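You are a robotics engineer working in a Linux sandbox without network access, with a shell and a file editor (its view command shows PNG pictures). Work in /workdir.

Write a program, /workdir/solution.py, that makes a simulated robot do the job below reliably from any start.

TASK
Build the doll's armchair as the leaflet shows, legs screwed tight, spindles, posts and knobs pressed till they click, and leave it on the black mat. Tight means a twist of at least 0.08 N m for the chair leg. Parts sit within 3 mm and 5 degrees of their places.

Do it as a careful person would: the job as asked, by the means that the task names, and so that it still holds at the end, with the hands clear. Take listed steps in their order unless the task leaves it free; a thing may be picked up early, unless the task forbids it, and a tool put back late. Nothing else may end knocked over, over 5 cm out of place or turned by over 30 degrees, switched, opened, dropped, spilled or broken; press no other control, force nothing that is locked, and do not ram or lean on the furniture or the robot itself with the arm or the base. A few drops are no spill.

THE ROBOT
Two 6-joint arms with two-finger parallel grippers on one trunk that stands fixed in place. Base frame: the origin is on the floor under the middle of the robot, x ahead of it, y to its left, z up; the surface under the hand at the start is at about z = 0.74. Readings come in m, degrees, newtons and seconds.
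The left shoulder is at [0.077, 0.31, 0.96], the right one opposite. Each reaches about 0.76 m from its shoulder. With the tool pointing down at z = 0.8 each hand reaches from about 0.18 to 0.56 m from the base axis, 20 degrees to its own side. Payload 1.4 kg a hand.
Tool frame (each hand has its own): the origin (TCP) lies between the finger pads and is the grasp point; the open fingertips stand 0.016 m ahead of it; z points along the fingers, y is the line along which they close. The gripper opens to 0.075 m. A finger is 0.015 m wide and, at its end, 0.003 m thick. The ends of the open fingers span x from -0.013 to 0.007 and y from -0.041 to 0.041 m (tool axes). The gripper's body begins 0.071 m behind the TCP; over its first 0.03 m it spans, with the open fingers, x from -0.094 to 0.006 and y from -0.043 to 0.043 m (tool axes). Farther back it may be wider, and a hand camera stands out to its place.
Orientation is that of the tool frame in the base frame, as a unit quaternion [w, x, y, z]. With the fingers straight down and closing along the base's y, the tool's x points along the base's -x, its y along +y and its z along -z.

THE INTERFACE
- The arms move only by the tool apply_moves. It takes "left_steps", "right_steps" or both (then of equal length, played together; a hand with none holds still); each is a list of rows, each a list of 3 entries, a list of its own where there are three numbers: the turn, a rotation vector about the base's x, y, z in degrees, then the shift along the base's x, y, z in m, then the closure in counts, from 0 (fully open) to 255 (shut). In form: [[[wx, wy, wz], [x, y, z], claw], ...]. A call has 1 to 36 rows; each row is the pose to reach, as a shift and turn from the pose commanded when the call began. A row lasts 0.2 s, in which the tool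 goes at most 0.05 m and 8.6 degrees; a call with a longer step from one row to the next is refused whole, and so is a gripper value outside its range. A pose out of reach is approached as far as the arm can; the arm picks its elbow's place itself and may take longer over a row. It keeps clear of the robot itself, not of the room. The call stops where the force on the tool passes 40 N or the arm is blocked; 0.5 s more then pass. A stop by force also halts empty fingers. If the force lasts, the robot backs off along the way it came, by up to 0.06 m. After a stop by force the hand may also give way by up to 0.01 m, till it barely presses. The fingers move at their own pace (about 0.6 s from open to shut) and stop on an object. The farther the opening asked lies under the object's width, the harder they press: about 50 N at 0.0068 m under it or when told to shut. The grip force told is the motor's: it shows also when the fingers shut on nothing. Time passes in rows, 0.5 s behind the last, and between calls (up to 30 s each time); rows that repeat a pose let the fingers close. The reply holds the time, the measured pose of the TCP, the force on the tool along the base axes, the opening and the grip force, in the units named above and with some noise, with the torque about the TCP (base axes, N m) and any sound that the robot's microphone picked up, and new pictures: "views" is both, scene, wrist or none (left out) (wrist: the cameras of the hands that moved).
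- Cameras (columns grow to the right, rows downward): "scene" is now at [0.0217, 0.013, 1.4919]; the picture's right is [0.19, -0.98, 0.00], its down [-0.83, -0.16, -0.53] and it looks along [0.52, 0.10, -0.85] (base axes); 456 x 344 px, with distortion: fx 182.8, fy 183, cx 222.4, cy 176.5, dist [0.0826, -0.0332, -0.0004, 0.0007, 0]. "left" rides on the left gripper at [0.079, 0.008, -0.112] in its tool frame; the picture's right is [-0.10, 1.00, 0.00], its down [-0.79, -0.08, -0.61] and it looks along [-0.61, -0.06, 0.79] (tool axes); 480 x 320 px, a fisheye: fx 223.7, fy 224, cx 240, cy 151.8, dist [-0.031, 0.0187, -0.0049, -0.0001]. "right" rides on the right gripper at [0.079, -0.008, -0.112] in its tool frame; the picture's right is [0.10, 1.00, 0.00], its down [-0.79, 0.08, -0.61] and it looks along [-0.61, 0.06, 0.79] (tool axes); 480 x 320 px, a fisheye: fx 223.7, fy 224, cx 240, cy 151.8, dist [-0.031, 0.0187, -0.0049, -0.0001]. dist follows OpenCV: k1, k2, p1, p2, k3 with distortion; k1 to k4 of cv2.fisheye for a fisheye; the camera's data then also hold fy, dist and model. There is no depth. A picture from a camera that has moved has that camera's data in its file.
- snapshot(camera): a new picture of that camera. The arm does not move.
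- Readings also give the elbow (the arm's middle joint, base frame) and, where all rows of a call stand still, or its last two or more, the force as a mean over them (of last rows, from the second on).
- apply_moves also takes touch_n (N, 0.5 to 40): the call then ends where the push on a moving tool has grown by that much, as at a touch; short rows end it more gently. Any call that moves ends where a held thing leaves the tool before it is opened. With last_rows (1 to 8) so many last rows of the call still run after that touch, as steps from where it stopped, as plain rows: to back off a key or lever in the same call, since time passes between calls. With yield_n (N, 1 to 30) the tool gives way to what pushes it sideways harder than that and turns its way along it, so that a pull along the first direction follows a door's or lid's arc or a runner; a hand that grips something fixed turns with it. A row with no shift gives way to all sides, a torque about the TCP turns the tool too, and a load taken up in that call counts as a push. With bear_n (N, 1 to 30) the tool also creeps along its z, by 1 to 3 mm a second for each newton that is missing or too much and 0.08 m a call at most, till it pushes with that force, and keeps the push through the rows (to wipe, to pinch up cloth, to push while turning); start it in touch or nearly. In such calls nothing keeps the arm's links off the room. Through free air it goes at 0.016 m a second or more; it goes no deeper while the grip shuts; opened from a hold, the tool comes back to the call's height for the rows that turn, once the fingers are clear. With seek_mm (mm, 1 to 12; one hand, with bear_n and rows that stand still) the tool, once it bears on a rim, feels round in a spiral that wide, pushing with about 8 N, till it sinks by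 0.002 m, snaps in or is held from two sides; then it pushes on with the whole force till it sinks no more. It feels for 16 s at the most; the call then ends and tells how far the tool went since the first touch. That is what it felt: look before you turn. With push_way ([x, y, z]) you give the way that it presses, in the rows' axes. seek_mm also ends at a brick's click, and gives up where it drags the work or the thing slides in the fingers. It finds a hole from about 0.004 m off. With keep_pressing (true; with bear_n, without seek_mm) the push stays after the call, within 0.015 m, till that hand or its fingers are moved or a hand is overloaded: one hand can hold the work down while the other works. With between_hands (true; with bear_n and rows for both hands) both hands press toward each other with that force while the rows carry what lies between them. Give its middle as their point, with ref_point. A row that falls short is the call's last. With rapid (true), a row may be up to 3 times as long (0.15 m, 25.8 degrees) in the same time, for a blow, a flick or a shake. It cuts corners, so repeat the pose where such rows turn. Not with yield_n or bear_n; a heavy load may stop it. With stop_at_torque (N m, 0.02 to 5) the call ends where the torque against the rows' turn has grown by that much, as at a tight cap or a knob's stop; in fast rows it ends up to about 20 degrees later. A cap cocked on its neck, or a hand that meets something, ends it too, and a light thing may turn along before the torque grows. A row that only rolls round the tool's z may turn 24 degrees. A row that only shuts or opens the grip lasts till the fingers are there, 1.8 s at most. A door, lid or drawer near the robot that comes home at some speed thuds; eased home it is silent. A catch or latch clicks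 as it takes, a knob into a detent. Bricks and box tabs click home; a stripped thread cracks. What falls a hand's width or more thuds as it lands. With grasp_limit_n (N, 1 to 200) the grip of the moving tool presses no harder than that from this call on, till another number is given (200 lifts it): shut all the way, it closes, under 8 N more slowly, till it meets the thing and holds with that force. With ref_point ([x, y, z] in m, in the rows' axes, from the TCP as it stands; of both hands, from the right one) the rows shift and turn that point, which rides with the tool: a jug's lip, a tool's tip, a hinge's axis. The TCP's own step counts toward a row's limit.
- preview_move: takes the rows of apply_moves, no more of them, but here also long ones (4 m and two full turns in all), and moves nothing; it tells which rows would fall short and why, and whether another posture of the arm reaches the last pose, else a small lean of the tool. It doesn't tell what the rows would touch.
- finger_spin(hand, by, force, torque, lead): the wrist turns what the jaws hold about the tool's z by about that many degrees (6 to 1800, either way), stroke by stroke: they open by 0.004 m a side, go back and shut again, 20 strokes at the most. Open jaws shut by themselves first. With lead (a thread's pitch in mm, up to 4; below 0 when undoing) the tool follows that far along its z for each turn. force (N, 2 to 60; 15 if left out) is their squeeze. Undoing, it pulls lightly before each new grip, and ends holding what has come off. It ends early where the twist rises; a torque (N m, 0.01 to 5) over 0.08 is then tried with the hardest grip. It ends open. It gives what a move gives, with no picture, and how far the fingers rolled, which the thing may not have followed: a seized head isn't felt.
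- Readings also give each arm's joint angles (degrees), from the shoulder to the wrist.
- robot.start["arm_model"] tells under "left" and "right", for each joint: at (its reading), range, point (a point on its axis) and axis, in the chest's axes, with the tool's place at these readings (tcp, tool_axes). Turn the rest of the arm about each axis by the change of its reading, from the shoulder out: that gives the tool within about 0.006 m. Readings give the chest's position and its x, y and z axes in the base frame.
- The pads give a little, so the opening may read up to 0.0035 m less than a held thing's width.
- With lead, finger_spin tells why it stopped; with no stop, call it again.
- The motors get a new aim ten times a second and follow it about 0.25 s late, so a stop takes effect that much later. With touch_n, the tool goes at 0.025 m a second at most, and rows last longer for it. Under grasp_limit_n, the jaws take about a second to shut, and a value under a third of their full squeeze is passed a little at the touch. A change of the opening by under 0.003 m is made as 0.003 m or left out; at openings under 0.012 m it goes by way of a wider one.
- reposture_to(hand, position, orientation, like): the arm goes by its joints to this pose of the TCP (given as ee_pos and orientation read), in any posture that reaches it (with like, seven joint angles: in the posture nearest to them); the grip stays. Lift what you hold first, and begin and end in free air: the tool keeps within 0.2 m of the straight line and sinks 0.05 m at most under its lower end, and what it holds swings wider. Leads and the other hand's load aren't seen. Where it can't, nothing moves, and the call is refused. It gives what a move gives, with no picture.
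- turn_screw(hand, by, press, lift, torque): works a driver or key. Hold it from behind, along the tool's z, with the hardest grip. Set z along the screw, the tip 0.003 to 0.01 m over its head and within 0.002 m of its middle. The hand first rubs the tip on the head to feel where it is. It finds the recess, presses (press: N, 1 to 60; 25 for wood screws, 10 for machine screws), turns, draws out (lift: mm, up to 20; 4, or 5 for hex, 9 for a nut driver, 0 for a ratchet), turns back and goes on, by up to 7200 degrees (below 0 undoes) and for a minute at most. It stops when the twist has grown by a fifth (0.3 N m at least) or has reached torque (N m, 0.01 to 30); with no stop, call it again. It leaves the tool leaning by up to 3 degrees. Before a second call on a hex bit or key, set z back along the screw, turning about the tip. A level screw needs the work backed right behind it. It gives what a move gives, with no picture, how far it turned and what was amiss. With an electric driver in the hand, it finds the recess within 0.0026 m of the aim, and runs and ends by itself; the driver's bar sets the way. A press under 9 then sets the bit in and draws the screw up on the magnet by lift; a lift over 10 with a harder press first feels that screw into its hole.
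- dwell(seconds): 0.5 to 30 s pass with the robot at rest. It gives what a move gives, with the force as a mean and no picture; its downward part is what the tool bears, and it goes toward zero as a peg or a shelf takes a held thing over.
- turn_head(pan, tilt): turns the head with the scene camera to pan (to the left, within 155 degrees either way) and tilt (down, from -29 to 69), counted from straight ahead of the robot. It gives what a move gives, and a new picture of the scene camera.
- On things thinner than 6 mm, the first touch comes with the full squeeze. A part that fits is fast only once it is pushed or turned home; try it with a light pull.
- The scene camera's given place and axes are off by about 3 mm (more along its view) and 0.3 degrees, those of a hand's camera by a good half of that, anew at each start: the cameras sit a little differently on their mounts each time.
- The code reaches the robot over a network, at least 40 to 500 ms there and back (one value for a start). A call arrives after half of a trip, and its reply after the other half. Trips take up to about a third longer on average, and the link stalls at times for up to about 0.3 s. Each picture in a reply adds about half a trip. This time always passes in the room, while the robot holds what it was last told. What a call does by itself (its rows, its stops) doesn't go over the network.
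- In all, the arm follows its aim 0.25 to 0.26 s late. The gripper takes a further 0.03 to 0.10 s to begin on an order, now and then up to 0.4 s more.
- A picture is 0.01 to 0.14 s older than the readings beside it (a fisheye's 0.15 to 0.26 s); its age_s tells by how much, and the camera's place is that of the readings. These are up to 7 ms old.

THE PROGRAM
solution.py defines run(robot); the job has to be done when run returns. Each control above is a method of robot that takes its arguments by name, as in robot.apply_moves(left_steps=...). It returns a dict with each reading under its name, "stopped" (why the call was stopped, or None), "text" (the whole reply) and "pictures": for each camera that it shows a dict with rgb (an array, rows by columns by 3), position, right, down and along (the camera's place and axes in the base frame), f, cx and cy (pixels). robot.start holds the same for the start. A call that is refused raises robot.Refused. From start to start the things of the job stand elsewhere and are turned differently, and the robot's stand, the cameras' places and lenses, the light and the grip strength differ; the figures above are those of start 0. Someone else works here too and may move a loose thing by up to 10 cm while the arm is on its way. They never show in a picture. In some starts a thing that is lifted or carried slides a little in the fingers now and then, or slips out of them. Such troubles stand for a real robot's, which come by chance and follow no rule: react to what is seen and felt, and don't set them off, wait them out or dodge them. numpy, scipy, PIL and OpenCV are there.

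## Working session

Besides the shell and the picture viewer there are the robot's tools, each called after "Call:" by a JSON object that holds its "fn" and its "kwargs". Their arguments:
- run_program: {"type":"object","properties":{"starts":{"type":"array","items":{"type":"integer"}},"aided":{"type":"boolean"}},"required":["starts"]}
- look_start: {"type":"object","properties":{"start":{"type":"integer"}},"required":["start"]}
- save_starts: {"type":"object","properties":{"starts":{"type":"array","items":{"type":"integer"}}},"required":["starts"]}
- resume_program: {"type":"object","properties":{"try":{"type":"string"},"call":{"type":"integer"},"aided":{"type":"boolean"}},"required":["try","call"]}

Start 0 reads:
time_s: 0.0
left_ee_pos: [0.2725, 0.4511, 0.9619]
left_orientation: [-0.001, -0.003, 1.0, 0.006]
left_wrist_force: [0.9, 0.2, -0.4]
left_ft_torque: [0.01, 0.03, -0.02]
left_gripper_width: 0.075
left_finger_force: 0.0
left_joint angles: [-30.2, 5.5, 0.0, 102.9, 71.3, 90.7, -29.9]
left_elbow: [0.0992, 0.323, 1.2231]
right_ee_pos: [0.2554, -0.4785, 0.9868]
right_orientation: [0.0, 0.003, 1.0, -0.003]
right_wrist_force: [0.2, 1.0, 0.1]
right_ft_torque: [-0.06, 0.04, -0.01]
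right_gripper_width: 0.075
right_finger_force: 0.0
right_joint angles: [-36.6, 5.5, 0.0, 97.2, 77.0, 90.3, -36.3]
right_elbow: [0.0969, -0.3271, 1.2231]
chest position: [0.0003, -0.0001, 0.96]
chest axes: [[1.0, 0.0, 0.0], [0.0, 1.0, 0.0], [0.0, 0.0, 1.0]]
head pan, tilt: [10.9, 58.0]
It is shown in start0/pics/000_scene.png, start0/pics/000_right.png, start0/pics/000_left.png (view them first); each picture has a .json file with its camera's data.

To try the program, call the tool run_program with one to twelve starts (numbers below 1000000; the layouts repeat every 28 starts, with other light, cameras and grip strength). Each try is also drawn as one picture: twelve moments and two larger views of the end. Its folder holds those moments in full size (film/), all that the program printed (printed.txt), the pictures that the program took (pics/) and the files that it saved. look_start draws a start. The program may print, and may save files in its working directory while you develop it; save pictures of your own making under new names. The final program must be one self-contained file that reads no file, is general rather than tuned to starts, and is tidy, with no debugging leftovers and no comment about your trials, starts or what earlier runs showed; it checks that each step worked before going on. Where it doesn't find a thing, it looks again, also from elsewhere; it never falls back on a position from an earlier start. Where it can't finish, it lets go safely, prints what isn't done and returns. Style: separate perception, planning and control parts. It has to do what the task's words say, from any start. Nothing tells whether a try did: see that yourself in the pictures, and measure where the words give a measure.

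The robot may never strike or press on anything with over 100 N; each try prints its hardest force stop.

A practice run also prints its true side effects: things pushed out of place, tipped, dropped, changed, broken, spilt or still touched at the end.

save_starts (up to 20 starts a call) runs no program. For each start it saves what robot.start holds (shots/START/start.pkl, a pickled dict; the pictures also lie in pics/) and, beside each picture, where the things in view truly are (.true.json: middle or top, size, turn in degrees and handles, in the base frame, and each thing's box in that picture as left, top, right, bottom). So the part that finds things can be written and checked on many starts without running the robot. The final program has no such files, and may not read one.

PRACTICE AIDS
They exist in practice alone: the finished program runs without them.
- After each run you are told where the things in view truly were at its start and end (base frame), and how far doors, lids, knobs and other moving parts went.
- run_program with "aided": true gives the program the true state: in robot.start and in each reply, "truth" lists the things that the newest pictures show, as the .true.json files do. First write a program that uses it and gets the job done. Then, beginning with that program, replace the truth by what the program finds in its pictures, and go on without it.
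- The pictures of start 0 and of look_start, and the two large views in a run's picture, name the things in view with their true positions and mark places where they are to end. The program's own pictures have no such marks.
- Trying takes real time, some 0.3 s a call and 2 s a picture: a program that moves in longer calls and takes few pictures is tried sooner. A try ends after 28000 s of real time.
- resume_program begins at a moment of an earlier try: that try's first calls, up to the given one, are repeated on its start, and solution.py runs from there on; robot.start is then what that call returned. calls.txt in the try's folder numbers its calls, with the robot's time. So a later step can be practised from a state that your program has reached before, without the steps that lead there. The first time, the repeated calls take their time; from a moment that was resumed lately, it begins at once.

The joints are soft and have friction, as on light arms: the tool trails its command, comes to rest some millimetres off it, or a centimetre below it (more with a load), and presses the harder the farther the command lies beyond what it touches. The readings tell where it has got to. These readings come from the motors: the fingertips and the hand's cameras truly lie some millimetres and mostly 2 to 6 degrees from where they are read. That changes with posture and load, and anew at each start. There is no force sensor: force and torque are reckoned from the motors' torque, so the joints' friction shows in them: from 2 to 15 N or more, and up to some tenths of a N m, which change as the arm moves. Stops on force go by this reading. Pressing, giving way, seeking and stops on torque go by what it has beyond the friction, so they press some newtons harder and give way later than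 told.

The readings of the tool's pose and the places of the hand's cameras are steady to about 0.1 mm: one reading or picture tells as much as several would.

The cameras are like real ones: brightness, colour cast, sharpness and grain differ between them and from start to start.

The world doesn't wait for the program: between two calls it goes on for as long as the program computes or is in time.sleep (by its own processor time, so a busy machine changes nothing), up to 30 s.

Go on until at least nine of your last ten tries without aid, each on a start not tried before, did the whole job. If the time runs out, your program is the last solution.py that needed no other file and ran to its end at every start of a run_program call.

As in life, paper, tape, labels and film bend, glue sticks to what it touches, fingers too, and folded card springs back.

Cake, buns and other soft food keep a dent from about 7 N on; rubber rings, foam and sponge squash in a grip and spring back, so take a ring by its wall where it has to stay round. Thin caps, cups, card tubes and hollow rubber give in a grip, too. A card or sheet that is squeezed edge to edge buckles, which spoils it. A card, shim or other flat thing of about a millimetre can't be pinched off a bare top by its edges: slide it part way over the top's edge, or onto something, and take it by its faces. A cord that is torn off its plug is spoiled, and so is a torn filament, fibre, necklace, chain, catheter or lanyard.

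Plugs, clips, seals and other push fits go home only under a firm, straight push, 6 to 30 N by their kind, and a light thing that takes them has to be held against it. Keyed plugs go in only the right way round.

```bash
cd /workdir; ls -laR . | head -50; cat start0/pics/*.json; nproc; free -g; python3 -V; pip list 2>/dev/null
```

```text
.:
total 16
drwxr-xr-x  4 agent agent 4096 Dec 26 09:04 .
drwxr-xr-x 22 root  root  4096 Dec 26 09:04 ..
drwxr-xr-x  2 agent agent 4096 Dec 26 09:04 pics
drwxr-xr-x  3 agent agent 4096 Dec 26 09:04 start0

./pics:
total 8
drwxr-xr-x 2 agent agent 4096 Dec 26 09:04 .
drwxr-xr-x 4 agent agent 4096 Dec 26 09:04 ..

./start0:
total 12
drwxr-xr-x 3 agent agent 4096 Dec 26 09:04 .
drwxr-xr-x 4 agent agent 4096 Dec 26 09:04 ..
drwxr-xr-x 2 agent agent 4096 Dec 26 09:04 pics

./start0/pics:
total 736
drwxr-xr-x 2 agent agent   4096 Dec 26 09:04 .
drwxr-xr-x 3 agent agent   4096 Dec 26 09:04 ..
-rw-r--r-- 1 agent agent    274 Jan  1  1970 000_left.json
-rw-r--r-- 1 agent agent 259561 Jan  1  1970 000_left.png
-rw-r--r-- 1 agent agent    274 Jan  1  1970 000_right.json
-rw-r--r-- 1 agent agent 233944 Jan  1  1970 000_right.png
-rw-r--r-- 1 agent agent    270 Jan  1  1970 000_scene.json
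-rw-r--r-- 1 agent agent 231855 Jan  1  1970 000_scene.png
{"position": [0.1936, 0.4575, 1.0744], "right": [0.0923, 0.9957, 0.0124], "down": [0.789, -0.0807, 0.6092], "along": [0.6075, -0.0464, -0.793], "f": 223.7, "cx": 240.0, "cy": 151.8, "fy": 224.0, "dist": [-0.031, 0.0187, -0.0049, -0.0001], "model": "fisheye", "age_s": 0.157}{"position": [0.177, -0.4849, 1.099], "right": [-0.0924, 0.9957, -0.0075], "down": [0.7872, 0.0777, 0.6117], "along": [0.6097, 0.0506, -0.791], "f": 223.7, "cx": 240.0, "cy": 151.8, "fy": 224.0, "dist": [-0.031, 0.0187, -0.0049, -0.0001], "model": "fisheye", "age_s": 0.181}{"position": [0.0217, 0.013, 1.4919], "right": [0.1888, -0.982, 0.0], "down": [-0.833, -0.1601, -0.5296], "along": [0.5201, 0.1, -0.8482], "f": 182.8, "cx": 222.4, "cy": 176.5, "fy": 183.0, "dist": [0.0826, -0.0332, -0.0004, 0.0007, 0], "model": "radial", "age_s": 0.05}2
               total        used        free      shared  buff/cache   available
Mem:               3           0           3           0           0           3
Swap:              0           0           0
Python 3.13.15
```

View /workdir/start0/pics/000_scene.png

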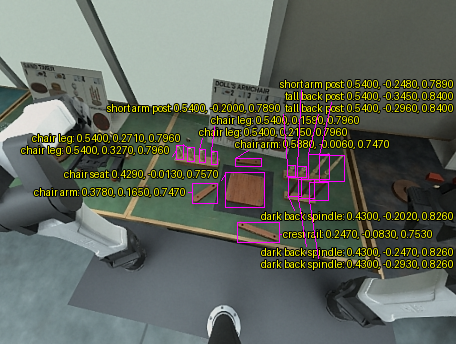

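View /workdir/start0/pics/000_right.png

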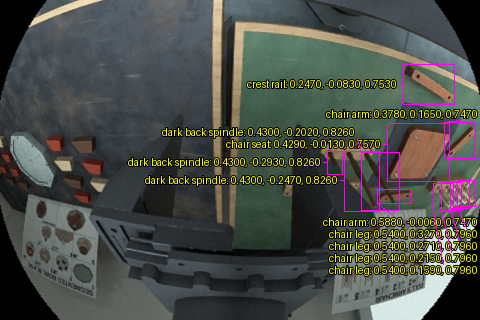

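View /workdir/start0/pics/000_left.png

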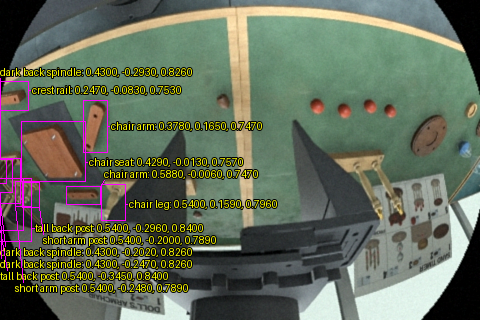

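Call:
{"fn": "save_starts", "kwargs": {"starts": [0,1,2,3,4,5,6,7,8,9,10,11,12,13,14,15,16,17,18,19]}}

```text
shots/0: start.pkl, pics/000_scene.true.json, pics/000_right.true.json, pics/000_left.true.json
shots/1: start.pkl, pics/000_scene.true.json, pics/000_right.true.json, pics/000_left.true.json
shots/2: start.pkl, pics/000_scene.true.json, pics/000_right.true.json, pics/000_left.true.json
shots/3: start.pkl, pics/000_scene.true.json, pics/000_right.true.json, pics/000_left.true.json
shots/4: start.pkl, pics/000_scene.true.json, pics/000_right.true.json, pics/000_left.true.json
shots/5: start.pkl, pics/000_scene.true.json, pics/000_right.true.json, pics/000_left.true.json
shots/6: start.pkl, pics/000_scene.true.json, pics/000_right.true.json, pics/000_left.true.json
shots/7: start.pkl, pics/000_scene.true.json, pics/000_right.true.json, pics/000_left.true.json
shots/8: start.pkl, pics/000_scene.true.json, pics/000_right.true.json, pics/000_left.true.json
shots/9: start.pkl, pics/000_scene.true.json, pics/000_right.true.json, pics/000_left.true.json
shots/10: start.pkl, pics/000_scene.true.json, pics/000_right.true.json, pics/000_left.true.json
shots/11: start.pkl, pics/000_scene.true.json, pics/000_right.true.json, pics/000_left.true.json
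shots/12: start.pkl, pics/000_scene.true.json, pics/000_right.true.json, pics/000_left.true.json
shots/13: start.pkl, pics/000_scene.true.json, pics/000_right.true.json, pics/000_left.true.json
shots/14: start.pkl, pics/000_scene.true.json, pics/000_right.true.json, pics/000_left.true.json
shots/15: start.pkl, pics/000_scene.true.json, pics/000_right.true.json, pics/000_left.true.json
shots/16: start.pkl, pics/000_scene.true.json, pics/000_right.true.json, pics/000_left.true.json
shots/17: start.pkl, pics/000_scene.true.json, pics/000_right.true.json, pics/000_left.true.json
shots/18: start.pkl, pics/000_scene.true.json, pics/000_right.true.json, pics/000_left.true.json
shots/19: start.pkl, pics/000_scene.true.json, pics/000_right.true.json, pics/000_left.true.json
```

Call:
{"fn": "look_start", "kwargs": {"start": 1}}

```text
time_s: 0.0
left_ee_pos: [0.3313, 0.2142, 0.963]
left_orientation: [0.003, 0.001, 1.0, -0.003]
left_wrist_force: [-0.7, -0.4, -0.4]
left_ft_torque: [0.0, 0.0, 0.01]
left_gripper_width: 0.0751
left_finger_force: 0.0
left_joint angles: [15.1, 11.7, 0.0, 95.5, 72.4, 89.8, 15.0]
left_elbow: [0.1309, 0.281, 1.219]
right_ee_pos: [0.2896, -0.4246, 0.9603]
right_orientation: [-0.003, 0.003, 1.0, -0.004]
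right_wrist_force: [0.9, 0.6, -0.4]
right_ft_torque: [0.0, 0.01, -0.01]
right_gripper_width: 0.0751
right_finger_force: 0.1
right_joint angles: [-24.2, 6.6, 0.0, 102.2, 71.4, 90.5, -24.0]
right_elbow: [0.106, -0.321, 1.222]
chest position: [-0.0001, 0.0, 0.96]
chest axes: [[1.0, 0.0, 0.0], [0.0, 1.0, 0.0], [0.0, 0.0, 1.0]]
head pan, tilt: [8.0, 61.4]
pictures: runs/002_start1/pics/000_scene.png, runs/002_start1/pics/000_right.png, runs/002_start1/pics/000_left.png
```

```bash
cd /workdir; cat shots/0/pics/000_scene.true.json; echo; ls -R shots/0 runs; python3 -c "
import pickle
d=pickle.load(open('shots/0/start.pkl','rb'))
for k,v in d.items():
    if k=='pictures':
        for c,p in v.items(): print(c,{a:(b if a!='rgb' else b.shape) for a,b in p.items()})
    else: print(k,':',v)
"; python3 -c "
import numpy, scipy, cv2, PIL; print(numpy.__version__, scipy.__version__, cv2.__version__, PIL.__version__)
import pkgutil; print([m.name for m in pkgutil.iter_modules() if 'site-packages' in str(m.module_finder)])"; which gcc g++ cc clang
```

```text
{"time_s": 0.0, "things": [{"name": "black mat", "top": [0.43, -0.012, 0.742], "size": [0.25, 0.25], "yaw": -90.0}, {"name": "chair seat", "centre": [0.429, -0.013, 0.757], "size": [0.168, 0.15, 0.029], "yaw": 90.0, "tilt": 180, "foot_top_z": [0.742, 0.771], "box": [225, 172, 264, 207]}, {"name": "chair arm", "centre": [0.588, -0.006, 0.747], "size": [0.03, 0.127, 0.014], "yaw": 4.0, "tilt": 0, "foot_top_z": [0.74, 0.754], "box": [235, 158, 261, 166]}, {"name": "chair arm", "centre": [0.378, 0.165, 0.747], "size": [0.03, 0.127, 0.014], "yaw": -130.0, "tilt": 0, "foot_top_z": [0.74, 0.754], "box": [192, 183, 217, 203]}, {"name": "crest rail", "centre": [0.247, -0.083, 0.753], "size": [0.16, 0.02, 0.026], "yaw": -99.0, "tilt": 0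, "foot_top_z": [0.74, 0.766], "box": [237, 222, 279, 242]}, {"name": "chair leg", "centre": [0.54, 0.327, 0.796], "size": [0.024, 0.024, 0.1], "yaw": 90.0, "tilt": 180, "foot_top_z": [0.746, 0.846], "box": [176, 145, 183, 159]}, {"name": "chair leg", "centre": [0.54, 0.271, 0.796], "size": [0.024, 0.024, 0.1], "yaw": 90.0, "tilt": 180, "foot_top_z": [0.746, 0.846], "box": [187, 147, 194, 161]}, {"name": "chair leg", "centre": [0.54, 0.215, 0.796], "size": [0.024, 0.024, 0.1], "yaw": 90.0, "tilt": 180, "foot_top_z": [0.746, 0.846], "box": [199, 149, 205, 162]}, {"name": "chair leg", "centre": [0.54, 0.159, 0.796], "size": [0.024, 0.024, 0.1], "yaw": 90.0, "tilt": 180, "foot_top_z": [0.746, 0.846], "box": [211, 151, 217, 164]}, {"name": "dark back spindle", "centre": [0.43, -0.202, 0.826], "size": [0.014, 0.014, 0.156], "yaw": -90.0, "tilt": 0, "foot_top_z": [0.748, 0.904], "box": [288, 177, 301, 196]}, {"name": "dark back spindle", "centre": [0.43, -0.247, 0.826], "size": [0.014, 0.014, 0.156], "yaw": -90.0, "tilt": 0, "foot_top_z": [0.748, 0.904], "box": [298, 179, 314, 198]}, {"name": "dark back spindle", "centre": [0.43, -0.293, 0.826], "size": [0.014, 0.014, 0.156], "yaw": -90.0, "tilt": 0, "foot_top_z": [0.748, 0.904], "box": [309, 182, 328, 200]}, {"name": "tall back post", "centre": [0.54, -0.296, 0.84], "size": [0.018, 0.018, 0.184], "yaw": -90.0, "tilt": 0, "foot_top_z": [0.748, 0.932], "box": [308, 154, 329, 179]}, {"name": "tall back post", "centre": [0.54, -0.345, 0.84], "size": [0.018, 0.018, 0.184], "yaw": -90.0, "tilt": 0, "foot_top_z": [0.748, 0.932], "box": [319, 155, 344, 181]}, {"name": "short arm post", "centre": [0.54, -0.2, 0.789], "size": [0.018, 0.018, 0.082], "yaw": -90.0, "tilt": 0, "foot_top_z": [0.748, 0.83], "box": [287, 165, 295, 176]}, {"name":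 "short arm post", "centre": [0.54, -0.248, 0.789], "size": [0.018, 0.018, 0.082], "yaw": -90.0, "tilt": 0, "foot_top_z": [0.748, 0.83], "box": [297, 166, 306, 177]}]}
runs:
002_start1

runs/002_start1:
pics

runs/002_start1/pics:
000_left.json
000_left.png
000_right.json
000_right.png
000_scene.json
000_scene.png

shots/0:
pics
start.pkl

shots/0/pics:
000_left.json
000_left.png
000_left.true.json
000_right.json
000_right.png
000_right.true.json
000_scene.json
000_scene.png
000_scene.true.json
stopped : None
text : time_s: 0.0
left_ee_pos: [0.2725, 0.4511, 0.9619]
left_orientation: [-0.001, -0.003, 1.0, 0.006]
left_wrist_force: [0.9, 0.2, -0.4]
left_ft_torque: [0.01, 0.03, -0.02]
left_gripper_width: 0.075
left_finger_force: 0.0
left_joint angles: [-30.2, 5.5, 0.0, 102.9, 71.3, 90.7, -29.9]
left_elbow: [0.0992, 0.323, 1.2231]
right_ee_pos: [0.2554, -0.4785, 0.9868]
right_orientation: [0.0, 0.003, 1.0, -0.003]
right_wrist_force: [0.2, 1.0, 0.1]
right_ft_torque: [-0.06, 0.04, -0.01]
right_gripper_width: 0.075
right_finger_force: 0.0
right_joint angles: [-36.6, 5.5, 0.0, 97.2, 77.0, 90.3, -36.3]
right_elbow: [0.0969, -0.3271, 1.2231]
chest position: [0.0003, -0.0001, 0.96]
chest axes: [[1.0, 0.0, 0.0], [0.0, 1.0, 0.0], [0.0, 0.0, 1.0]]
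head pan, tilt: [10.9, 58.0]
time_s : 0.0
left_ee_pos : [0.2725, 0.4511, 0.9619]
left_orientation : [-0.001, -0.003, 1.0, 0.006]
left_wrist_force : [0.9, 0.2, -0.4]
left_ft_torque : [0.01, 0.03, -0.02]
left_gripper_width : 0.075
left_finger_force : 0.0
left_joint angles : [-30.2, 5.5, 0.0, 102.9, 71.3, 90.7, -29.9]
left_elbow : [0.0992, 0.323, 1.2231]
right_ee_pos : [0.2554, -0.4785, 0.9868]
right_orientation : [0.0, 0.003, 1.0, -0.003]
right_wrist_force : [0.2, 1.0, 0.1]
right_ft_torque : [-0.06, 0.04, -0.01]
right_gripper_width : 0.075
right_finger_force : 0.0
right_joint angles : [-36.6, 5.5, 0.0, 97.2, 77.0, 90.3, -36.3]
right_elbow : [0.0969, -0.3271, 1.2231]
chest position : [0.0003, -0.0001, 0.96]
chest axes : [[1.0, 0.0, 0.0], [0.0, 1.0, 0.0], [0.0, 0.0, 1.0]]
head pan, tilt : [10.9, 58.0]
scene {'position': array([0.0217, 0.013 , 1.4919]), 'right': array([ 0.1888, -0.982 ,  0.    ]), 'down': array([-0.833 , -0.1601, -0.5296]), 'along': array([ 0.5201,  0.1   , -0.8482]), 'f': 182.8, 'cx': 222.4, 'cy': 176.5, 'fy': 183.0, 'dist': array([ 0.0826, -0.0332, -0.0004,  0.0007,  0.    ]), 'model': 'radial', 'age_s': 0.05, 'rgb': (344, 456, 3)}
right {'position': array([ 0.177 , -0.4849,  1.099 ]), 'right': array([-0.0924,  0.9957, -0.0075]), 'down': array([0.7872, 0.0777, 0.6117]), 'along': array([ 0.6097,  0.0506, -0.791 ]), 'f': 223.7, 'cx': 240.0, 'cy': 151.8, 'fy': 224.0, 'dist': array([-0.031 ,  0.0187, -0.0049, -0.0001]), 'model': 'fisheye', 'age_s': 0.181, 'rgb': (320, 480, 3)}
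left {'position': array([0.1936, 0.4575, 1.0744]), 'right': array([0.0923, 0.9957, 0.0124]), 'down': array([ 0.789 , -0.0807,  0.6092]), 'along': array([ 0.6075, -0.0464, -0.793 ]), 'f': 223.7, 'cx': 240.0, 'cy': 151.8, 'fy': 224.0, 'dist': array([-0.031 ,  0.0187, -0.0049, -0.0001]), 'model': 'fisheye', 'age_s': 0.157, 'rgb': (320, 480, 3)}
arm_model : {'left': {'at': [-30.18, 5.54, 0.0, 102.95, 71.27, 90.7, -29.86], 'range': [[-148.0, 173.0], [-88.0, 118.0], [0.0, 0.0], [2.0, 175.0], [-88.0, 88.0], [2.0, 178.0], [-118.0, 118.0]], 'point': [[0.06, 0.3, -0.0409], [0.0773, 0.31, 0.0], [0.0773, 0.31, 0.0], [0.0993, 0.3228, 0.2628], [0.3166, 0.4492, 0.242], [0.351, 0.4693, 0.1682], [0.3168, 0.4498, 0.1327]], 'axis': [[0.0, 0.0, -1.0], [-0.5027, 0.8644, 0.0], [0.0, 0.0, 0.0], [-0.5027, 0.8644, 0.0], [-0.5027, 0.8644, 0.0], [0.8644, 0.5027, 0.0042], [0.0025, -0.0127, 0.9999]], 'slides': [False, False, False, False, False, False, False], 'tcp': [0.2725, 0.4513, 0.0018], 'tool_axes': [[-1.0, -0.0056, 0.0024], [-0.0055, 0.9999, 0.0127], [-0.0025, 0.0127, -0.9999]]}, 'right': {'at': [-36.57, 5.53, 0.0, 97.22, 77.0, 90.33, -36.29], 'range': [[-148.0, 173.0], [-88.0, 118.0], [0.0, 0.0], [2.0, 175.0], [-88.0, 88.0], [2.0, 178.0], [-118.0, 118.0]], 'point': [[0.06, -0.3, -0.0409], [0.0761, -0.3119, 0.0], [0.0761, -0.3119, 0.0], [0.0965, -0.3271, 0.2628], [0.2991, -0.4773, 0.2672], [0.331, -0.501, 0.1934], [0.2993, -0.4778, 0.1579]], 'axis': [[0.0, 0.0, 1.0], [0.5958, 0.8032, 0.0], [0.0, 0.0, 0.0], [0.5958, 0.8032, 0.0], [0.5958, 0.8032, 0.0], [-0.8032, 0.5958, -0.0043], [0.0001, -0.0072, -1.0]], 'slides': [False, False, False, False, False, False, False], 'tcp': [0.2553, -0.4785, 0.0269], 'tool_axes': [[-1.0, 0.0049, -0.0001], [0.0049, 1.0, -0.0072], [0.0001, -0.0072, -1.0]]}}
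2.3.5 1.16.1 4.12.0 12.3.0
['OpenGL', 'PIL', 'absl', 'etils', 'fsspec', 'glfw', 'importlib_resources', 'mujoco', 'numpy', 'scipy', 'typing_extensions', 'zipp']which: no gcc in (/usr/local/sbin:/usr/local/bin:/usr/sbin:/usr/bin:/sbin:/bin)
which: no g++ in (/usr/local/sbin:/usr/local/bin:/usr/sbin:/usr/bin:/sbin:/bin)
which: no cc in (/usr/local/sbin:/usr/local/bin:/usr/sbin:/usr/bin:/sbin:/bin)
which: no clang in (/usr/local/sbin:/usr/local/bin:/usr/sbin:/usr/bin:/sbin:/bin)
```

View /workdir/runs/002_start1/pics/000_scene.png

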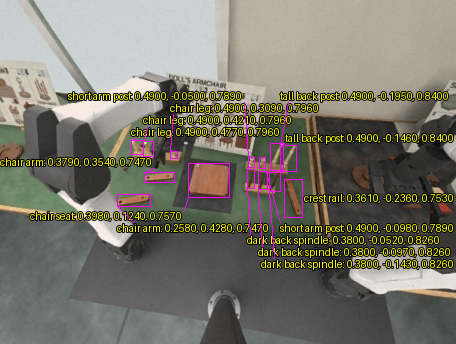

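```bash
cd /workdir; mkdir -p tools view; cat > tools/lay.py <<'E'
import json,sys,glob,pickle
for s in range(28):
    seen={}
    try: d=pickle.load(open(f'shots/{s}/start.pkl','rb'))
    except: continue
    for c in ['scene','left','right']:
        for t in json.load(open(f'shots/{s}/pics/000_{c}.true.json'))['things']:
            p=t.get('centre',t.get('top'))
            seen[(t['name'],tuple(p))]=t
    print('== start',s,d['left_ee_pos'],d['right_ee_pos'],d['head pan, tilt'],d['chest position'])
    names=sorted(set(k[0] for k in seen))
    for n in names:
        ts=[t for k,t in seen.items() if k[0]==n]
        print('  ',n,ts[0]['size'],' | '.join(f"{t.get('centre',t.get('top'))} {t['yaw']:.0f}/{t.get('tilt')}" for t in ts))
E
python3 tools/lay.py | head -100
python3 -c "
import cv2
for s in [0,1]:
  im=cv2.imread(f'shots/{s}/pics/000_scene.png')
  cv2.imwrite(f'view/s{s}.png',cv2.resize(im[60:260,110:370],None,fx=5,fy=5,interpolation=cv2.INTER_CUBIC))
"
```

```text
== start 0 [0.2725, 0.4511, 0.9619] [0.2554, -0.4785, 0.9868] [10.9, 58.0] [0.0003, -0.0001, 0.96]
   black mat [0.25, 0.25] [0.43, -0.012, 0.742] -90/None
   chair arm [0.03, 0.127, 0.014] [0.588, -0.006, 0.747] 4/0 | [0.378, 0.165, 0.747] -130/0
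   chair leg [0.024, 0.024, 0.1] [0.54, 0.327, 0.796] 90/180 | [0.54, 0.271, 0.796] 90/180 | [0.54, 0.215, 0.796] 90/180 | [0.54, 0.159, 0.796] 90/180
   chair seat [0.168, 0.15, 0.029] [0.429, -0.013, 0.757] 90/180
   crest rail [0.16, 0.02, 0.026] [0.247, -0.083, 0.753] -99/0
   dark back spindle [0.014, 0.014, 0.156] [0.43, -0.202, 0.826] -90/0 | [0.43, -0.247, 0.826] -90/0 | [0.43, -0.293, 0.826] -90/0
   short arm post [0.018, 0.018, 0.082] [0.54, -0.2, 0.789] -90/0 | [0.54, -0.248, 0.789] -90/0
   tall back post [0.018, 0.018, 0.184] [0.54, -0.296, 0.84] -90/0 | [0.54, -0.345, 0.84] -90/0
== start 1 [0.3313, 0.2142, 0.963] [0.2896, -0.4246, 0.9603] [8.0, 61.4] [-0.0001, 0.0, 0.96]
   black mat [0.25, 0.25] [0.38, 0.138, 0.742] -90/None
   chair arm [0.03, 0.127, 0.014] [0.379, 0.354, 0.747] 14/0 | [0.258, 0.428, 0.747] 19/0
   chair leg [0.024, 0.024, 0.1] [0.49, 0.477, 0.796] 90/180 | [0.49, 0.421, 0.796] 90/180 | [0.49, 0.365, 0.796] 90/180 | [0.49, 0.309, 0.796] 90/180
   chair seat [0.168, 0.15, 0.029] [0.398, 0.124, 0.757] 91/180
   crest rail [0.16, 0.02, 0.026] [0.361, -0.236, 0.753] -166/0
   dark back spindle [0.014, 0.014, 0.156] [0.38, -0.052, 0.826] -90/0 | [0.38, -0.097, 0.826] -90/0 | [0.38, -0.143, 0.826] -90/0
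   short arm post [0.018, 0.018, 0.082] [0.49, -0.05, 0.789] -90/0 | [0.49, -0.098, 0.789] -90/0
   tall back post [0.018, 0.018, 0.184] [0.49, -0.146, 0.84] -90/0 | [0.49, -0.195, 0.84] -90/0
== start 2 [0.2579, 0.4679, 0.9621] [0.2685, -0.4583, 0.9626] [7.2, 68.0] [0.0003, -0.0001, 0.9601]
   black mat [0.25, 0.25] [0.38, 0.088, 0.742] -90/None
   chair arm [0.03, 0.127, 0.014] [0.27, 0.351, 0.747] 19/0 | [0.591, 0.468, 0.747] -37/0
   chair leg [0.024, 0.024, 0.1] [0.49, 0.427, 0.796] 90/180 | [0.49, 0.371, 0.796] 90/180 | [0.49, 0.315, 0.796] 90/180 | [0.49, 0.259, 0.796] 90/180
   chair seat [0.168, 0.15, 0.029] [0.393, 0.091, 0.757] 104/180
   crest rail [0.16, 0.02, 0.026] [0.446, -0.186, 0.753] 88/0
   dark back spindle [0.014, 0.014, 0.156] [0.38, -0.101, 0.826] -90/0 | [0.38, -0.147, 0.826] -90/0 | [0.38, -0.193, 0.826] -90/0
   short arm post [0.018, 0.018, 0.082] [0.49, -0.1, 0.789] -90/0 | [0.49, -0.148, 0.789] -90/0
   tall back post [0.018, 0.018, 0.184] [0.49, -0.196, 0.84] -90/0 | [0.49, -0.244, 0.84] -90/0
== start 3 [0.2927, 0.4178, 0.9627] [0.2272, -0.5033, 0.9616] [-6.5, 59.0] [0.0, -0.0, 0.9599]
   black mat [0.25, 0.25] [0.43, -0.012, 0.742] -90/None
   chair arm [0.03, 0.127, 0.014] [0.388, 0.298, 0.747] 114/0 | [0.351, 0.179, 0.747] 131/0
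   chair leg [0.024, 0.024, 0.1] [0.54, 0.327, 0.796] 90/180 | [0.54, 0.271, 0.796] 90/180 | [0.54, 0.215, 0.796] 90/180 | [0.54, 0.159, 0.796] 90/180
   chair seat [0.168, 0.15, 0.029] [0.42, -0.006, 0.757] 94/180
   crest rail [0.16, 0.02, 0.026] [0.358, -0.37, 0.753] -111/0
   dark back spindle [0.014, 0.014, 0.156] [0.43, -0.202, 0.826] -90/0 | [0.43, -0.247, 0.826] -90/0 | [0.43, -0.293, 0.826] -90/0
   short arm post [0.018, 0.018, 0.082] [0.54, -0.2, 0.789] -90/0 | [0.54, -0.248, 0.789] -90/0
   tall back post [0.018, 0.018, 0.184] [0.54, -0.296, 0.84] -90/0 | [0.54, -0.345, 0.84] -90/0
== start 4 [0.2905, 0.4186, 0.961] [0.3016, -0.2494, 1.0107] [0.1, 60.5] [0.0001, -0.0, 0.96]
   black mat [0.25, 0.25] [0.43, -0.012, 0.742] -90/None
   chair arm [0.03, 0.127, 0.014] [0.333, 0.307, 0.747] 134/0 | [0.51, 0.386, 0.747] 86/0
   chair leg [0.024, 0.024, 0.1] [0.54, 0.327, 0.796] 90/180 | [0.54, 0.271, 0.796] 90/180 | [0.54, 0.215, 0.796] 90/180 | [0.54, 0.159, 0.796] 90/180
   chair seat [0.168, 0.15, 0.029] [0.45, -0.012, 0.757] 90/180
   crest rail [0.16, 0.02, 0.026] [0.314, -0.323, 0.753] 145/0
   dark back spindle [0.014, 0.014, 0.156] [0.43, -0.202, 0.826] -90/0 | [0.43, -0.247, 0.826] -90/0 | [0.43, -0.293, 0.826] -90/0
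   short arm post [0.018, 0.018, 0.082] [0.54, -0.2, 0.789] -90/0 | [0.54, -0.248, 0.789] -90/0
   tall back post [0.018, 0.018, 0.184] [0.54, -0.296, 0.84] -90/0 | [0.54, -0.345, 0.84] -90/0
== start 5 [0.2821, 0.4282, 1.0022] [0.3383, -0.2034, 0.9631] [-6.6, 51.2] [0.0, 0.0001, 0.9599]
   black mat [0.25, 0.25] [0.38, -0.012, 0.742] -90/None
   chair arm [0.03, 0.127, 0.014] [0.295, 0.216, 0.747] -33/0 | [0.534, 0.04, 0.747] 173/0
   chair leg [0.024, 0.024, 0.1] [0.49, 0.327, 0.796] 90/180 | [0.49, 0.271, 0.796] 90/180 | [0.49, 0.215, 0.796] 90/180 | [0.49, 0.159, 0.796] 90/180
   chair seat [0.168, 0.15, 0.029] [0.365, -0.015, 0.757] 82/180
   crest rail [0.16, 0.02, 0.026] [0.273, -0.333, 0.753] 57/0
   dark back spindle [0.014, 0.014, 0.156] [0.38, -0.202, 0.826] -90/0 | [0.38, -0.247, 0.826] -90/0 | [0.38, -0.293, 0.826] -90/0
   short arm post [0.018, 0.018, 0.082] [0.49, -0.2, 0.789] -90/0 | [0.49, -0.248, 0.789] -90/0
   tall back post [0.018, 0.018, 0.184] [0.49, -0.296, 0.84] -90/0 | [0.49, -0.345, 0.84] -90/0
== start 6 [0.349, 0.1833, 0.9639] [0.2672, -0.4547, 0.9986] [2.3, 60.3] [0.0, -0.0003, 0.9601]
   black mat [0.25, 0.25] [0.43, 0.088, 0.742] -90/None
   chair arm [0.03, 0.127, 0.014] [0.264, 0.179, 0.747] 177/0 | [0.489, 0.511, 0.747] -44/0
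   chair leg [0.024, 0.024, 0.1] [0.54, 0.427, 0.796] 90/180 | [0.54, 0.371, 0.796] 90/180 | [0.54, 0.315, 0.796] 90/180 | [0.54, 0.259, 0.796] 90/180
   chair seat [0.168, 0.15, 0.029] [0.412, 0.083, 0.757] 96/180
   crest rail [0.16, 0.02, 0.026] [0.377, -0.291, 0.753] 126/0
   dark back spindle [0.014, 0.014, 0.156] [0.43, -0.101, 0.826] -90/0 | [0.43, -0.147, 0.826] -90/0 | [0.43, -0.193, 0.826] -90/0
   short arm post [0.018, 0.018, 0.082] [0.54, -0.1, 0.789] -90/0 | [0.54, -0.148, 0.789] -90/0
   tall back post [0.018, 0.018, 0.184] [0.54, -0.196, 0.84] -90/0 | [0.54, -0.244, 0.84] -90/0
== start 7 [0.2804, 0.4377, 1.0029] [0.2452, -0.4894, 0.962] [5.1, 65.8] [-0.0001, 0.0001, 0.9599]
   black mat [0.25, 0.25] [0.43, -0.012, 0.742] -90/None
   chair arm [0.03, 0.127, 0.014] [0.308, 0.267, 0.747] 84/0 | [0.298, 0.419, 0.747] 127/0
   chair leg [0.024, 0.024, 0.1] [0.54, 0.327, 0.796] 90/180 | [0.54, 0.271, 0.796] 90/180 | [0.54, 0.215, 0.796] 90/180 | [0.54, 0.159, 0.796] 90/180
   chair seat [0.168, 0.15, 0.029] [0.434, -0.001, 0.757] 82/180
   crest rail [0.16, 0.02, 0.026] [0.476, -0.278, 0.753] 84/0
   dark back spindle [0.014, 0.014, 0.156] [0.43, -0.202, 0.826] -90/0 | [0.43, -0.247, 0.826] -90/0 | [0.43, -0.293, 0.826] -90/0
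   short arm post [0.018, 0.018, 0.082] [0.54, -0.2, 0.789] -90/0 | [0.54, -0.248, 0.789] -90/0
   tall back post [0.018, 0.018, 0.184] [0.54, -0.296, 0.84] -90/0 | [0.54, -0.345, 0.84] -90/0
== start 8 [0.2579, 0.4681, 0.9621] [0.2663, -0.4563, 0.961] [19.2, 53.0] [0.0001, -0.0001, 0.9601]
   black mat [0.25, 0.25] [0.38, 0.088, 0.742] -90/None
   chair arm [0.03, 0.127, 0.014] [0.21, 0.152, 0.747] 177/0 | [0.386, 0.411, 0.747] -175/0
   chair leg [0.024, 0.024, 0.1] [0.49, 0.427, 0.796] 90/180 | [0.49, 0.371, 0.796] 90/180 | [0.49, 0.315, 0.796] 90/180 | [0.49, 0.259, 0.796] 90/180
   chair seat [0.168, 0.15, 0.029] [0.4, 0.086, 0.757] 82/180
   crest rail [0.16, 0.02, 0.026] [0.365, -0.293, 0.753] -12/0
   dark back spindle [0.014, 0.014, 0.156] [0.38, -0.101, 0.826] -90/0 | [0.38, -0.147, 0.826] -90/0 | [0.38, -0.193, 0.826] -90/0
   short arm post [0.018, 0.018, 0.082] [0.49, -0.1, 0.789] -90/0 | [0.49, -0.148, 0.789] -90/0
   tall back post [0.018, 0.018, 0.184] [0.49, -0.196, 0.84] -90/0 | [0.49, -0.244, 0.84] -90/0
== start 9 [0.2795, 0.4361, 0.9606] [0.2431, -0.4858, 0.9893] [12.6, 57.8] [-0.0001, -0.0001, 0.96]
   black mat [0.25, 0.25] [0.43, 0.038, 0.742] -90/None
   chair arm [0.03, 0.127, 0.014] [0.483, 0.317, 0.747] -6/0 | [0.455, 0.454, 0.747] -95/0
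   chair leg [0.024, 0.024, 0.1] [0.54, 0.377, 0.796] 90/180 | [0.54, 0.321, 0.796] 90/180 | [0.54, 0.265, 0.796] 90/180 | [0.54, 0.209, 0.796] 90/180
   chair seat [0.168, 0.15, 0.029] [0.446, 0.036, 0.757] 82/180
   crest rail [0.16, 0.02, 0.026] [0.305, -0.203, 0.753] -130/0
   dark back spindle [0.014, 0.014, 0.156] [0.43, -0.152, 0.826] -90/0 | [0.43, -0.197, 0.826] -90/0 | [0.43, -0.243, 0.826] -90/0
   short arm post [0.018, 0.018, 0.082] [0.54, -0.15, 0.789] -90/0 | [0.54, -0.198, 0.789] -90/0
   tall back post [0.018, 0.018, 0.184] [0.54, -0.246, 0.84] -90/0 | [0.54, -0.295, 0.84] -90/0
== start 10 [0.2878, 0.1685, 1.0187] [0.2701, -0.4526, 0.9611] [3.4, 58.0] [-0.0, 0.0001, 0.96]
   black mat [0.25, 0.25] [0.38, 0.038, 0.742] -90/None
   chair arm [0.03, 0.127, 0.014] [0.372, 0.291, 0.747] -99/0 | [0.359, 0.43, 0.747] -141/0
   chair leg [0.024, 0.024, 0.1] [0.49, 0.377, 0.796] 90/180 | [0.49, 0.321, 0.796] 90/180 | [0.49, 0.265, 0.796] 90/180 | [0.49, 0.209, 0.796] 90/180
   chair seat [0.168, 0.15, 0.029] [0.401, 0.059, 0.757] 92/180
   crest rail [0.16, 0.02, 0.026] [0.237, -0.154, 0.753] 93/0
   dark back spindle [0.014, 0.014, 0.156] [0.38, -0.152, 0.826] -90/0 | [0.38, -0.197, 0.826] -90/0 | [0.38, -0.243, 0.826] -90/0
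   short arm post [0.018, 0.018, 0.082] [0.49, -0.15, 0.789] -90/0 | [0.49, -0.198, 0.789] -90/0
   tall back post [0.018, 0.018, 0.184] [0.49, -0.246, 0.84] -90/0 | [0.49, -0.295, 0.84] -90/0
== start 11 [0.2989, 0.1488, 0.9633] [0.3089, -0.1256, 0.9638] [12.1, 64.4] [-0.0001, 0.0, 0.9599]Exception ignored on flushing sys.stdout:
BrokenPipeError: [Errno 32] Broken pipe
```

View /workdir/view/s0.png

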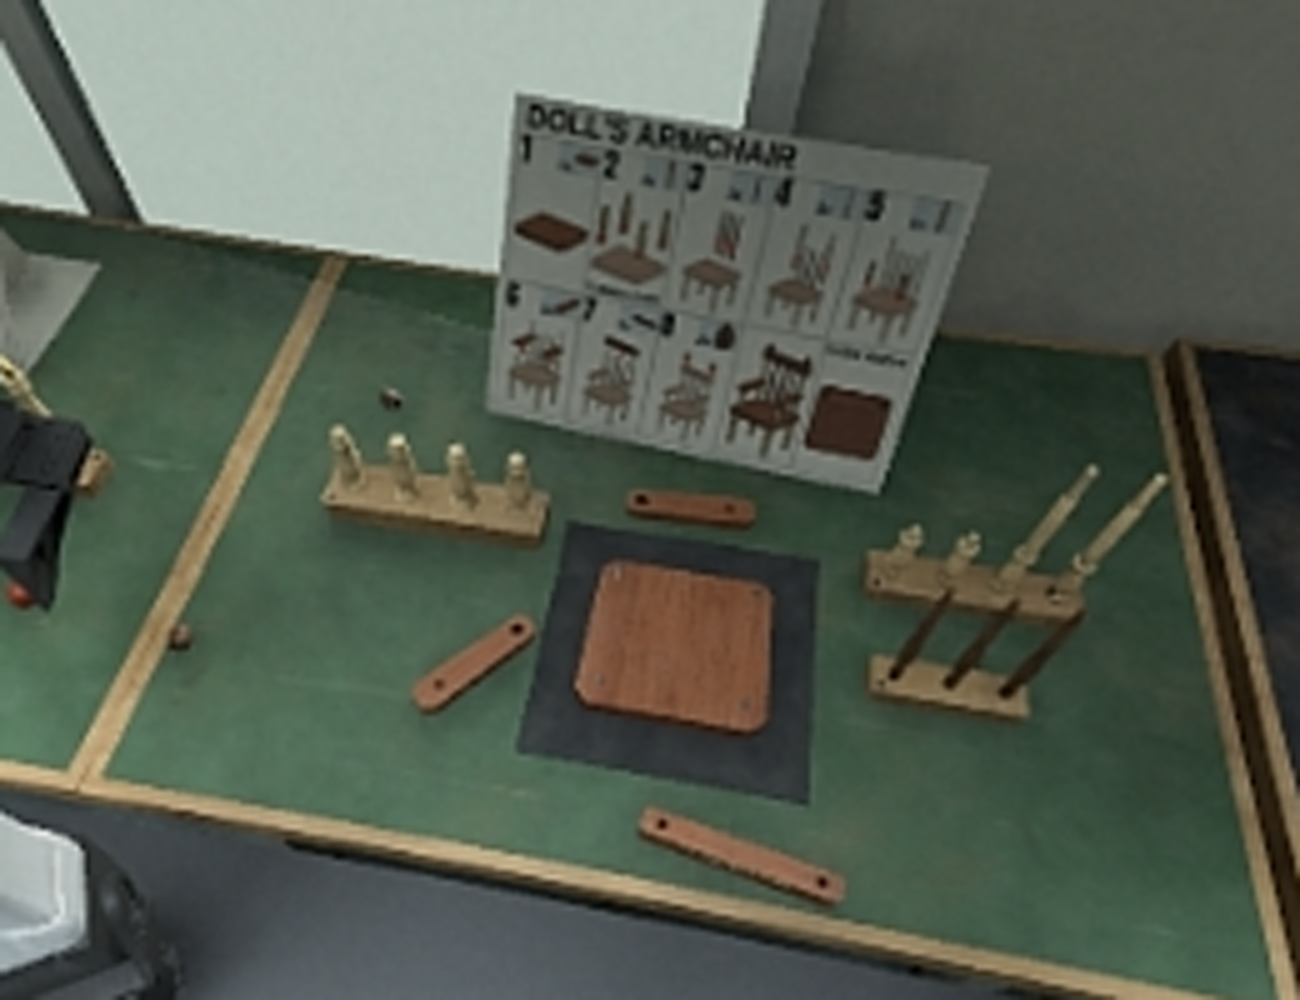

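Call:
{"fn": "save_starts", "kwargs": {"starts": [20,21,22,23,24,25,26,27]}}

```text
shots/20: start.pkl, pics/000_scene.true.json, pics/000_right.true.json, pics/000_left.true.json
shots/21: start.pkl, pics/000_scene.true.json, pics/000_right.true.json, pics/000_left.true.json
shots/22: start.pkl, pics/000_scene.true.json, pics/000_right.true.json, pics/000_left.true.json
shots/23: start.pkl, pics/000_scene.true.json, pics/000_right.true.json, pics/000_left.true.json
shots/24: start.pkl, pics/000_scene.true.json, pics/000_right.true.json, pics/000_left.true.json
shots/25: start.pkl, pics/000_scene.true.json, pics/000_right.true.json, pics/000_left.true.json
shots/26: start.pkl, pics/000_scene.true.json, pics/000_right.true.json, pics/000_left.true.json
shots/27: start.pkl, pics/000_scene.true.json, pics/000_right.true.json, pics/000_left.true.json
```

```bash
cd /workdir; python3 - <<'E'
import json,pickle,collections
names=collections.Counter()
for s in range(28):
    seen={}
    d=pickle.load(open(f'shots/{s}/start.pkl','rb'))
    for c in ['scene','left','right']:
        for t in json.load(open(f'shots/{s}/pics/000_{c}.true.json'))['things']:
            p=t.get('centre',t.get('top'))
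            seen[(t['name'],tuple(p))]=t
    for k,t in seen.items(): names[(k[0],tuple(t['size']))]+=1
    def g(n): return ' '.join(f"({k[1][0]:.2f},{k[1][1]:.2f},{t['yaw']:.0f})" for k,t in seen.items() if n in k[0])
    print(s,'mat',g('mat'),'seat',g('seat'),'arm',g('chair arm'),'crest',g('crest'),'knob',g('knob'), 'leg0',g('leg').split()[:1], 'sp',g('spindle').split()[:1])
print(names)
import cv2,numpy as np
ims=[cv2.imread(f'shots/{s}/pics/000_scene.png') for s in range(28)]
for s,im in enumerate(ims): cv2.putText(im,str(s),(5,20),0,0.7,(0,255,255),2)
cv2.imwrite('view/all0.png',np.vstack([np.hstack(ims[i*4:i*4+4]) for i in range(4)]))
cv2.imwrite('view/all1.png',np.vstack([np.hstack(ims[i*4:i*4+4]) for i in range(4,7)]))
E
```

```text
0 mat (0.43,-0.01,-90) seat (0.43,-0.01,90) arm (0.59,-0.01,4) (0.38,0.17,-130) crest (0.25,-0.08,-99) knob  leg0 ['(0.54,0.33,90)'] sp ['(0.43,-0.20,-90)']
1 mat (0.38,0.14,-90) seat (0.40,0.12,91) arm (0.38,0.35,14) (0.26,0.43,19) crest (0.36,-0.24,-166) knob  leg0 ['(0.49,0.48,90)'] sp ['(0.38,-0.05,-90)']
2 mat (0.38,0.09,-90) seat (0.39,0.09,104) arm (0.27,0.35,19) (0.59,0.47,-37) crest (0.45,-0.19,88) knob  leg0 ['(0.49,0.43,90)'] sp ['(0.38,-0.10,-90)']
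3 mat (0.43,-0.01,-90) seat (0.42,-0.01,94) arm (0.39,0.30,114) (0.35,0.18,131) crest (0.36,-0.37,-111) knob  leg0 ['(0.54,0.33,90)'] sp ['(0.43,-0.20,-90)']
4 mat (0.43,-0.01,-90) seat (0.45,-0.01,90) arm (0.33,0.31,134) (0.51,0.39,86) crest (0.31,-0.32,145) knob  leg0 ['(0.54,0.33,90)'] sp ['(0.43,-0.20,-90)']
5 mat (0.38,-0.01,-90) seat (0.36,-0.01,82) arm (0.29,0.22,-33) (0.53,0.04,173) crest (0.27,-0.33,57) knob  leg0 ['(0.49,0.33,90)'] sp ['(0.38,-0.20,-90)']
6 mat (0.43,0.09,-90) seat (0.41,0.08,96) arm (0.26,0.18,177) (0.49,0.51,-44) crest (0.38,-0.29,126) knob  leg0 ['(0.54,0.43,90)'] sp ['(0.43,-0.10,-90)']
7 mat (0.43,-0.01,-90) seat (0.43,-0.00,82) arm (0.31,0.27,84) (0.30,0.42,127) crest (0.48,-0.28,84) knob  leg0 ['(0.54,0.33,90)'] sp ['(0.43,-0.20,-90)']
8 mat (0.38,0.09,-90) seat (0.40,0.09,82) arm (0.21,0.15,177) (0.39,0.41,-175) crest (0.36,-0.29,-12) knob  leg0 ['(0.49,0.43,90)'] sp ['(0.38,-0.10,-90)']
9 mat (0.43,0.04,-90) seat (0.45,0.04,82) arm (0.48,0.32,-6) (0.46,0.45,-95) crest (0.30,-0.20,-130) knob  leg0 ['(0.54,0.38,90)'] sp ['(0.43,-0.15,-90)']
10 mat (0.38,0.04,-90) seat (0.40,0.06,92) arm (0.37,0.29,-99) (0.36,0.43,-141) crest (0.24,-0.15,93) knob  leg0 ['(0.49,0.38,90)'] sp ['(0.38,-0.15,-90)']
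11 mat (0.33,0.09,-90) seat (0.35,0.10,87) arm (0.37,0.30,15) (0.20,0.47,21) crest (0.44,-0.33,-163) knob  leg0 ['(0.44,0.43,90)'] sp ['(0.33,-0.10,-90)']
12 mat (0.43,0.14,-90) seat (0.41,0.14,98) arm (0.44,0.31,107) (0.44,0.46,-46) crest (0.33,-0.18,-146) knob  leg0 ['(0.54,0.48,90)'] sp ['(0.43,-0.05,-90)']
13 mat (0.38,0.09,-90) seat (0.40,0.10,89) arm (0.25,0.26,14) (0.41,0.33,16) crest (0.22,-0.01,-115) knob  leg0 ['(0.49,0.43,90)'] sp ['(0.38,-0.10,-90)']
14 mat (0.43,0.09,-90) seat (0.42,0.09,99) arm (0.28,0.38,42) (0.41,0.51,-113) crest (0.29,-0.21,90) knob  leg0 ['(0.54,0.43,90)'] sp ['(0.43,-0.10,-90)']
15 mat (0.43,0.04,-90) seat (0.40,0.03,87) arm (0.40,0.22,33) (0.36,0.43,79) crest (0.68,-0.29,-130) knob  leg0 ['(0.54,0.38,90)'] sp ['(0.43,-0.15,-90)']
16 mat (0.43,-0.01,-90) seat (0.42,-0.01,98) arm (0.38,0.21,154) (0.27,0.24,24) crest (0.36,-0.34,-85) knob  leg0 ['(0.54,0.33,90)'] sp ['(0.43,-0.20,-90)']
17 mat (0.48,-0.06,-90) seat (0.48,-0.07,89) arm (0.31,0.07,-178) (0.48,0.30,-99) crest (0.30,-0.24,87) knob  leg0 ['(0.59,0.28,90)'] sp ['(0.48,-0.25,-90)']
18 mat (0.38,0.04,-90) seat (0.40,0.03,91) arm (0.26,0.20,131) (0.34,0.39,-167) crest (0.22,-0.05,102) knob  leg0 ['(0.49,0.38,90)'] sp ['(0.38,-0.15,-90)']
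19 mat (0.33,0.09,-90) seat (0.33,0.08,97) arm (0.31,0.33,35) (0.43,0.53,-38) crest (0.60,-0.30,146) knob  leg0 ['(0.44,0.43,90)'] sp ['(0.33,-0.10,-90)']
20 mat (0.43,-0.01,-90) seat (0.41,0.00,86) arm (0.28,0.19,-110) (0.38,0.30,-67) crest (0.32,-0.37,-123) knob  leg0 ['(0.54,0.33,90)'] sp ['(0.43,-0.20,-90)']
21 mat (0.43,-0.01,-90) seat (0.43,-0.01,88) arm (0.30,0.14,123) (0.31,0.28,-155) crest (0.33,-0.22,-23) knob  leg0 ['(0.54,0.33,90)'] sp ['(0.43,-0.20,-90)']
22 mat (0.38,0.09,-90) seat (0.36,0.10,83) arm (0.38,0.32,20) (0.69,0.44,146) crest (0.26,-0.14,-76) knob  leg0 ['(0.49,0.43,90)'] sp ['(0.38,-0.10,-90)']
23 mat (0.43,0.14,-90) seat (0.44,0.15,89) arm (0.41,0.35,57) (0.27,0.21,112) crest (0.35,-0.17,64) knob  leg0 ['(0.54,0.48,90)'] sp ['(0.43,-0.05,-90)']
24 mat (0.38,-0.01,-90) seat (0.40,-0.03,83) arm (0.31,0.43,54) (0.20,-0.03,-15) crest (0.27,-0.26,68) knob  leg0 ['(0.49,0.33,90)'] sp ['(0.38,-0.20,-90)']
25 mat (0.33,0.14,-90) seat (0.31,0.14,83) arm (0.32,0.43,-56) (0.57,0.48,-21) crest (0.29,-0.26,-22) knob  leg0 ['(0.44,0.48,90)'] sp ['(0.33,-0.05,-90)']
26 mat (0.43,0.04,-90) seat (0.41,0.04,101) arm (0.59,0.47,43) (0.33,0.40,-55) crest (0.33,-0.18,-157) knob  leg0 ['(0.54,0.38,90)'] sp ['(0.43,-0.15,-90)']
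27 mat (0.43,-0.06,-90) seat (0.43,-0.07,95) arm (0.25,0.02,164) (0.43,0.34,148) crest (0.48,-0.31,96) knob  leg0 ['(0.54,0.28,90)'] sp ['(0.43,-0.25,-90)']
Counter({('chair leg', (0.024, 0.024, 0.1)): 112, ('dark back spindle', (0.014, 0.014, 0.156)): 84, ('chair arm', (0.03, 0.127, 0.014)): 56, ('tall back post', (0.018, 0.018, 0.184)): 56, ('short arm post', (0.018, 0.018, 0.082)): 56, ('black mat', (0.25, 0.25)): 28, ('chair seat', (0.168, 0.15, 0.029)): 28, ('crest rail', (0.16, 0.02, 0.026)): 28})
```

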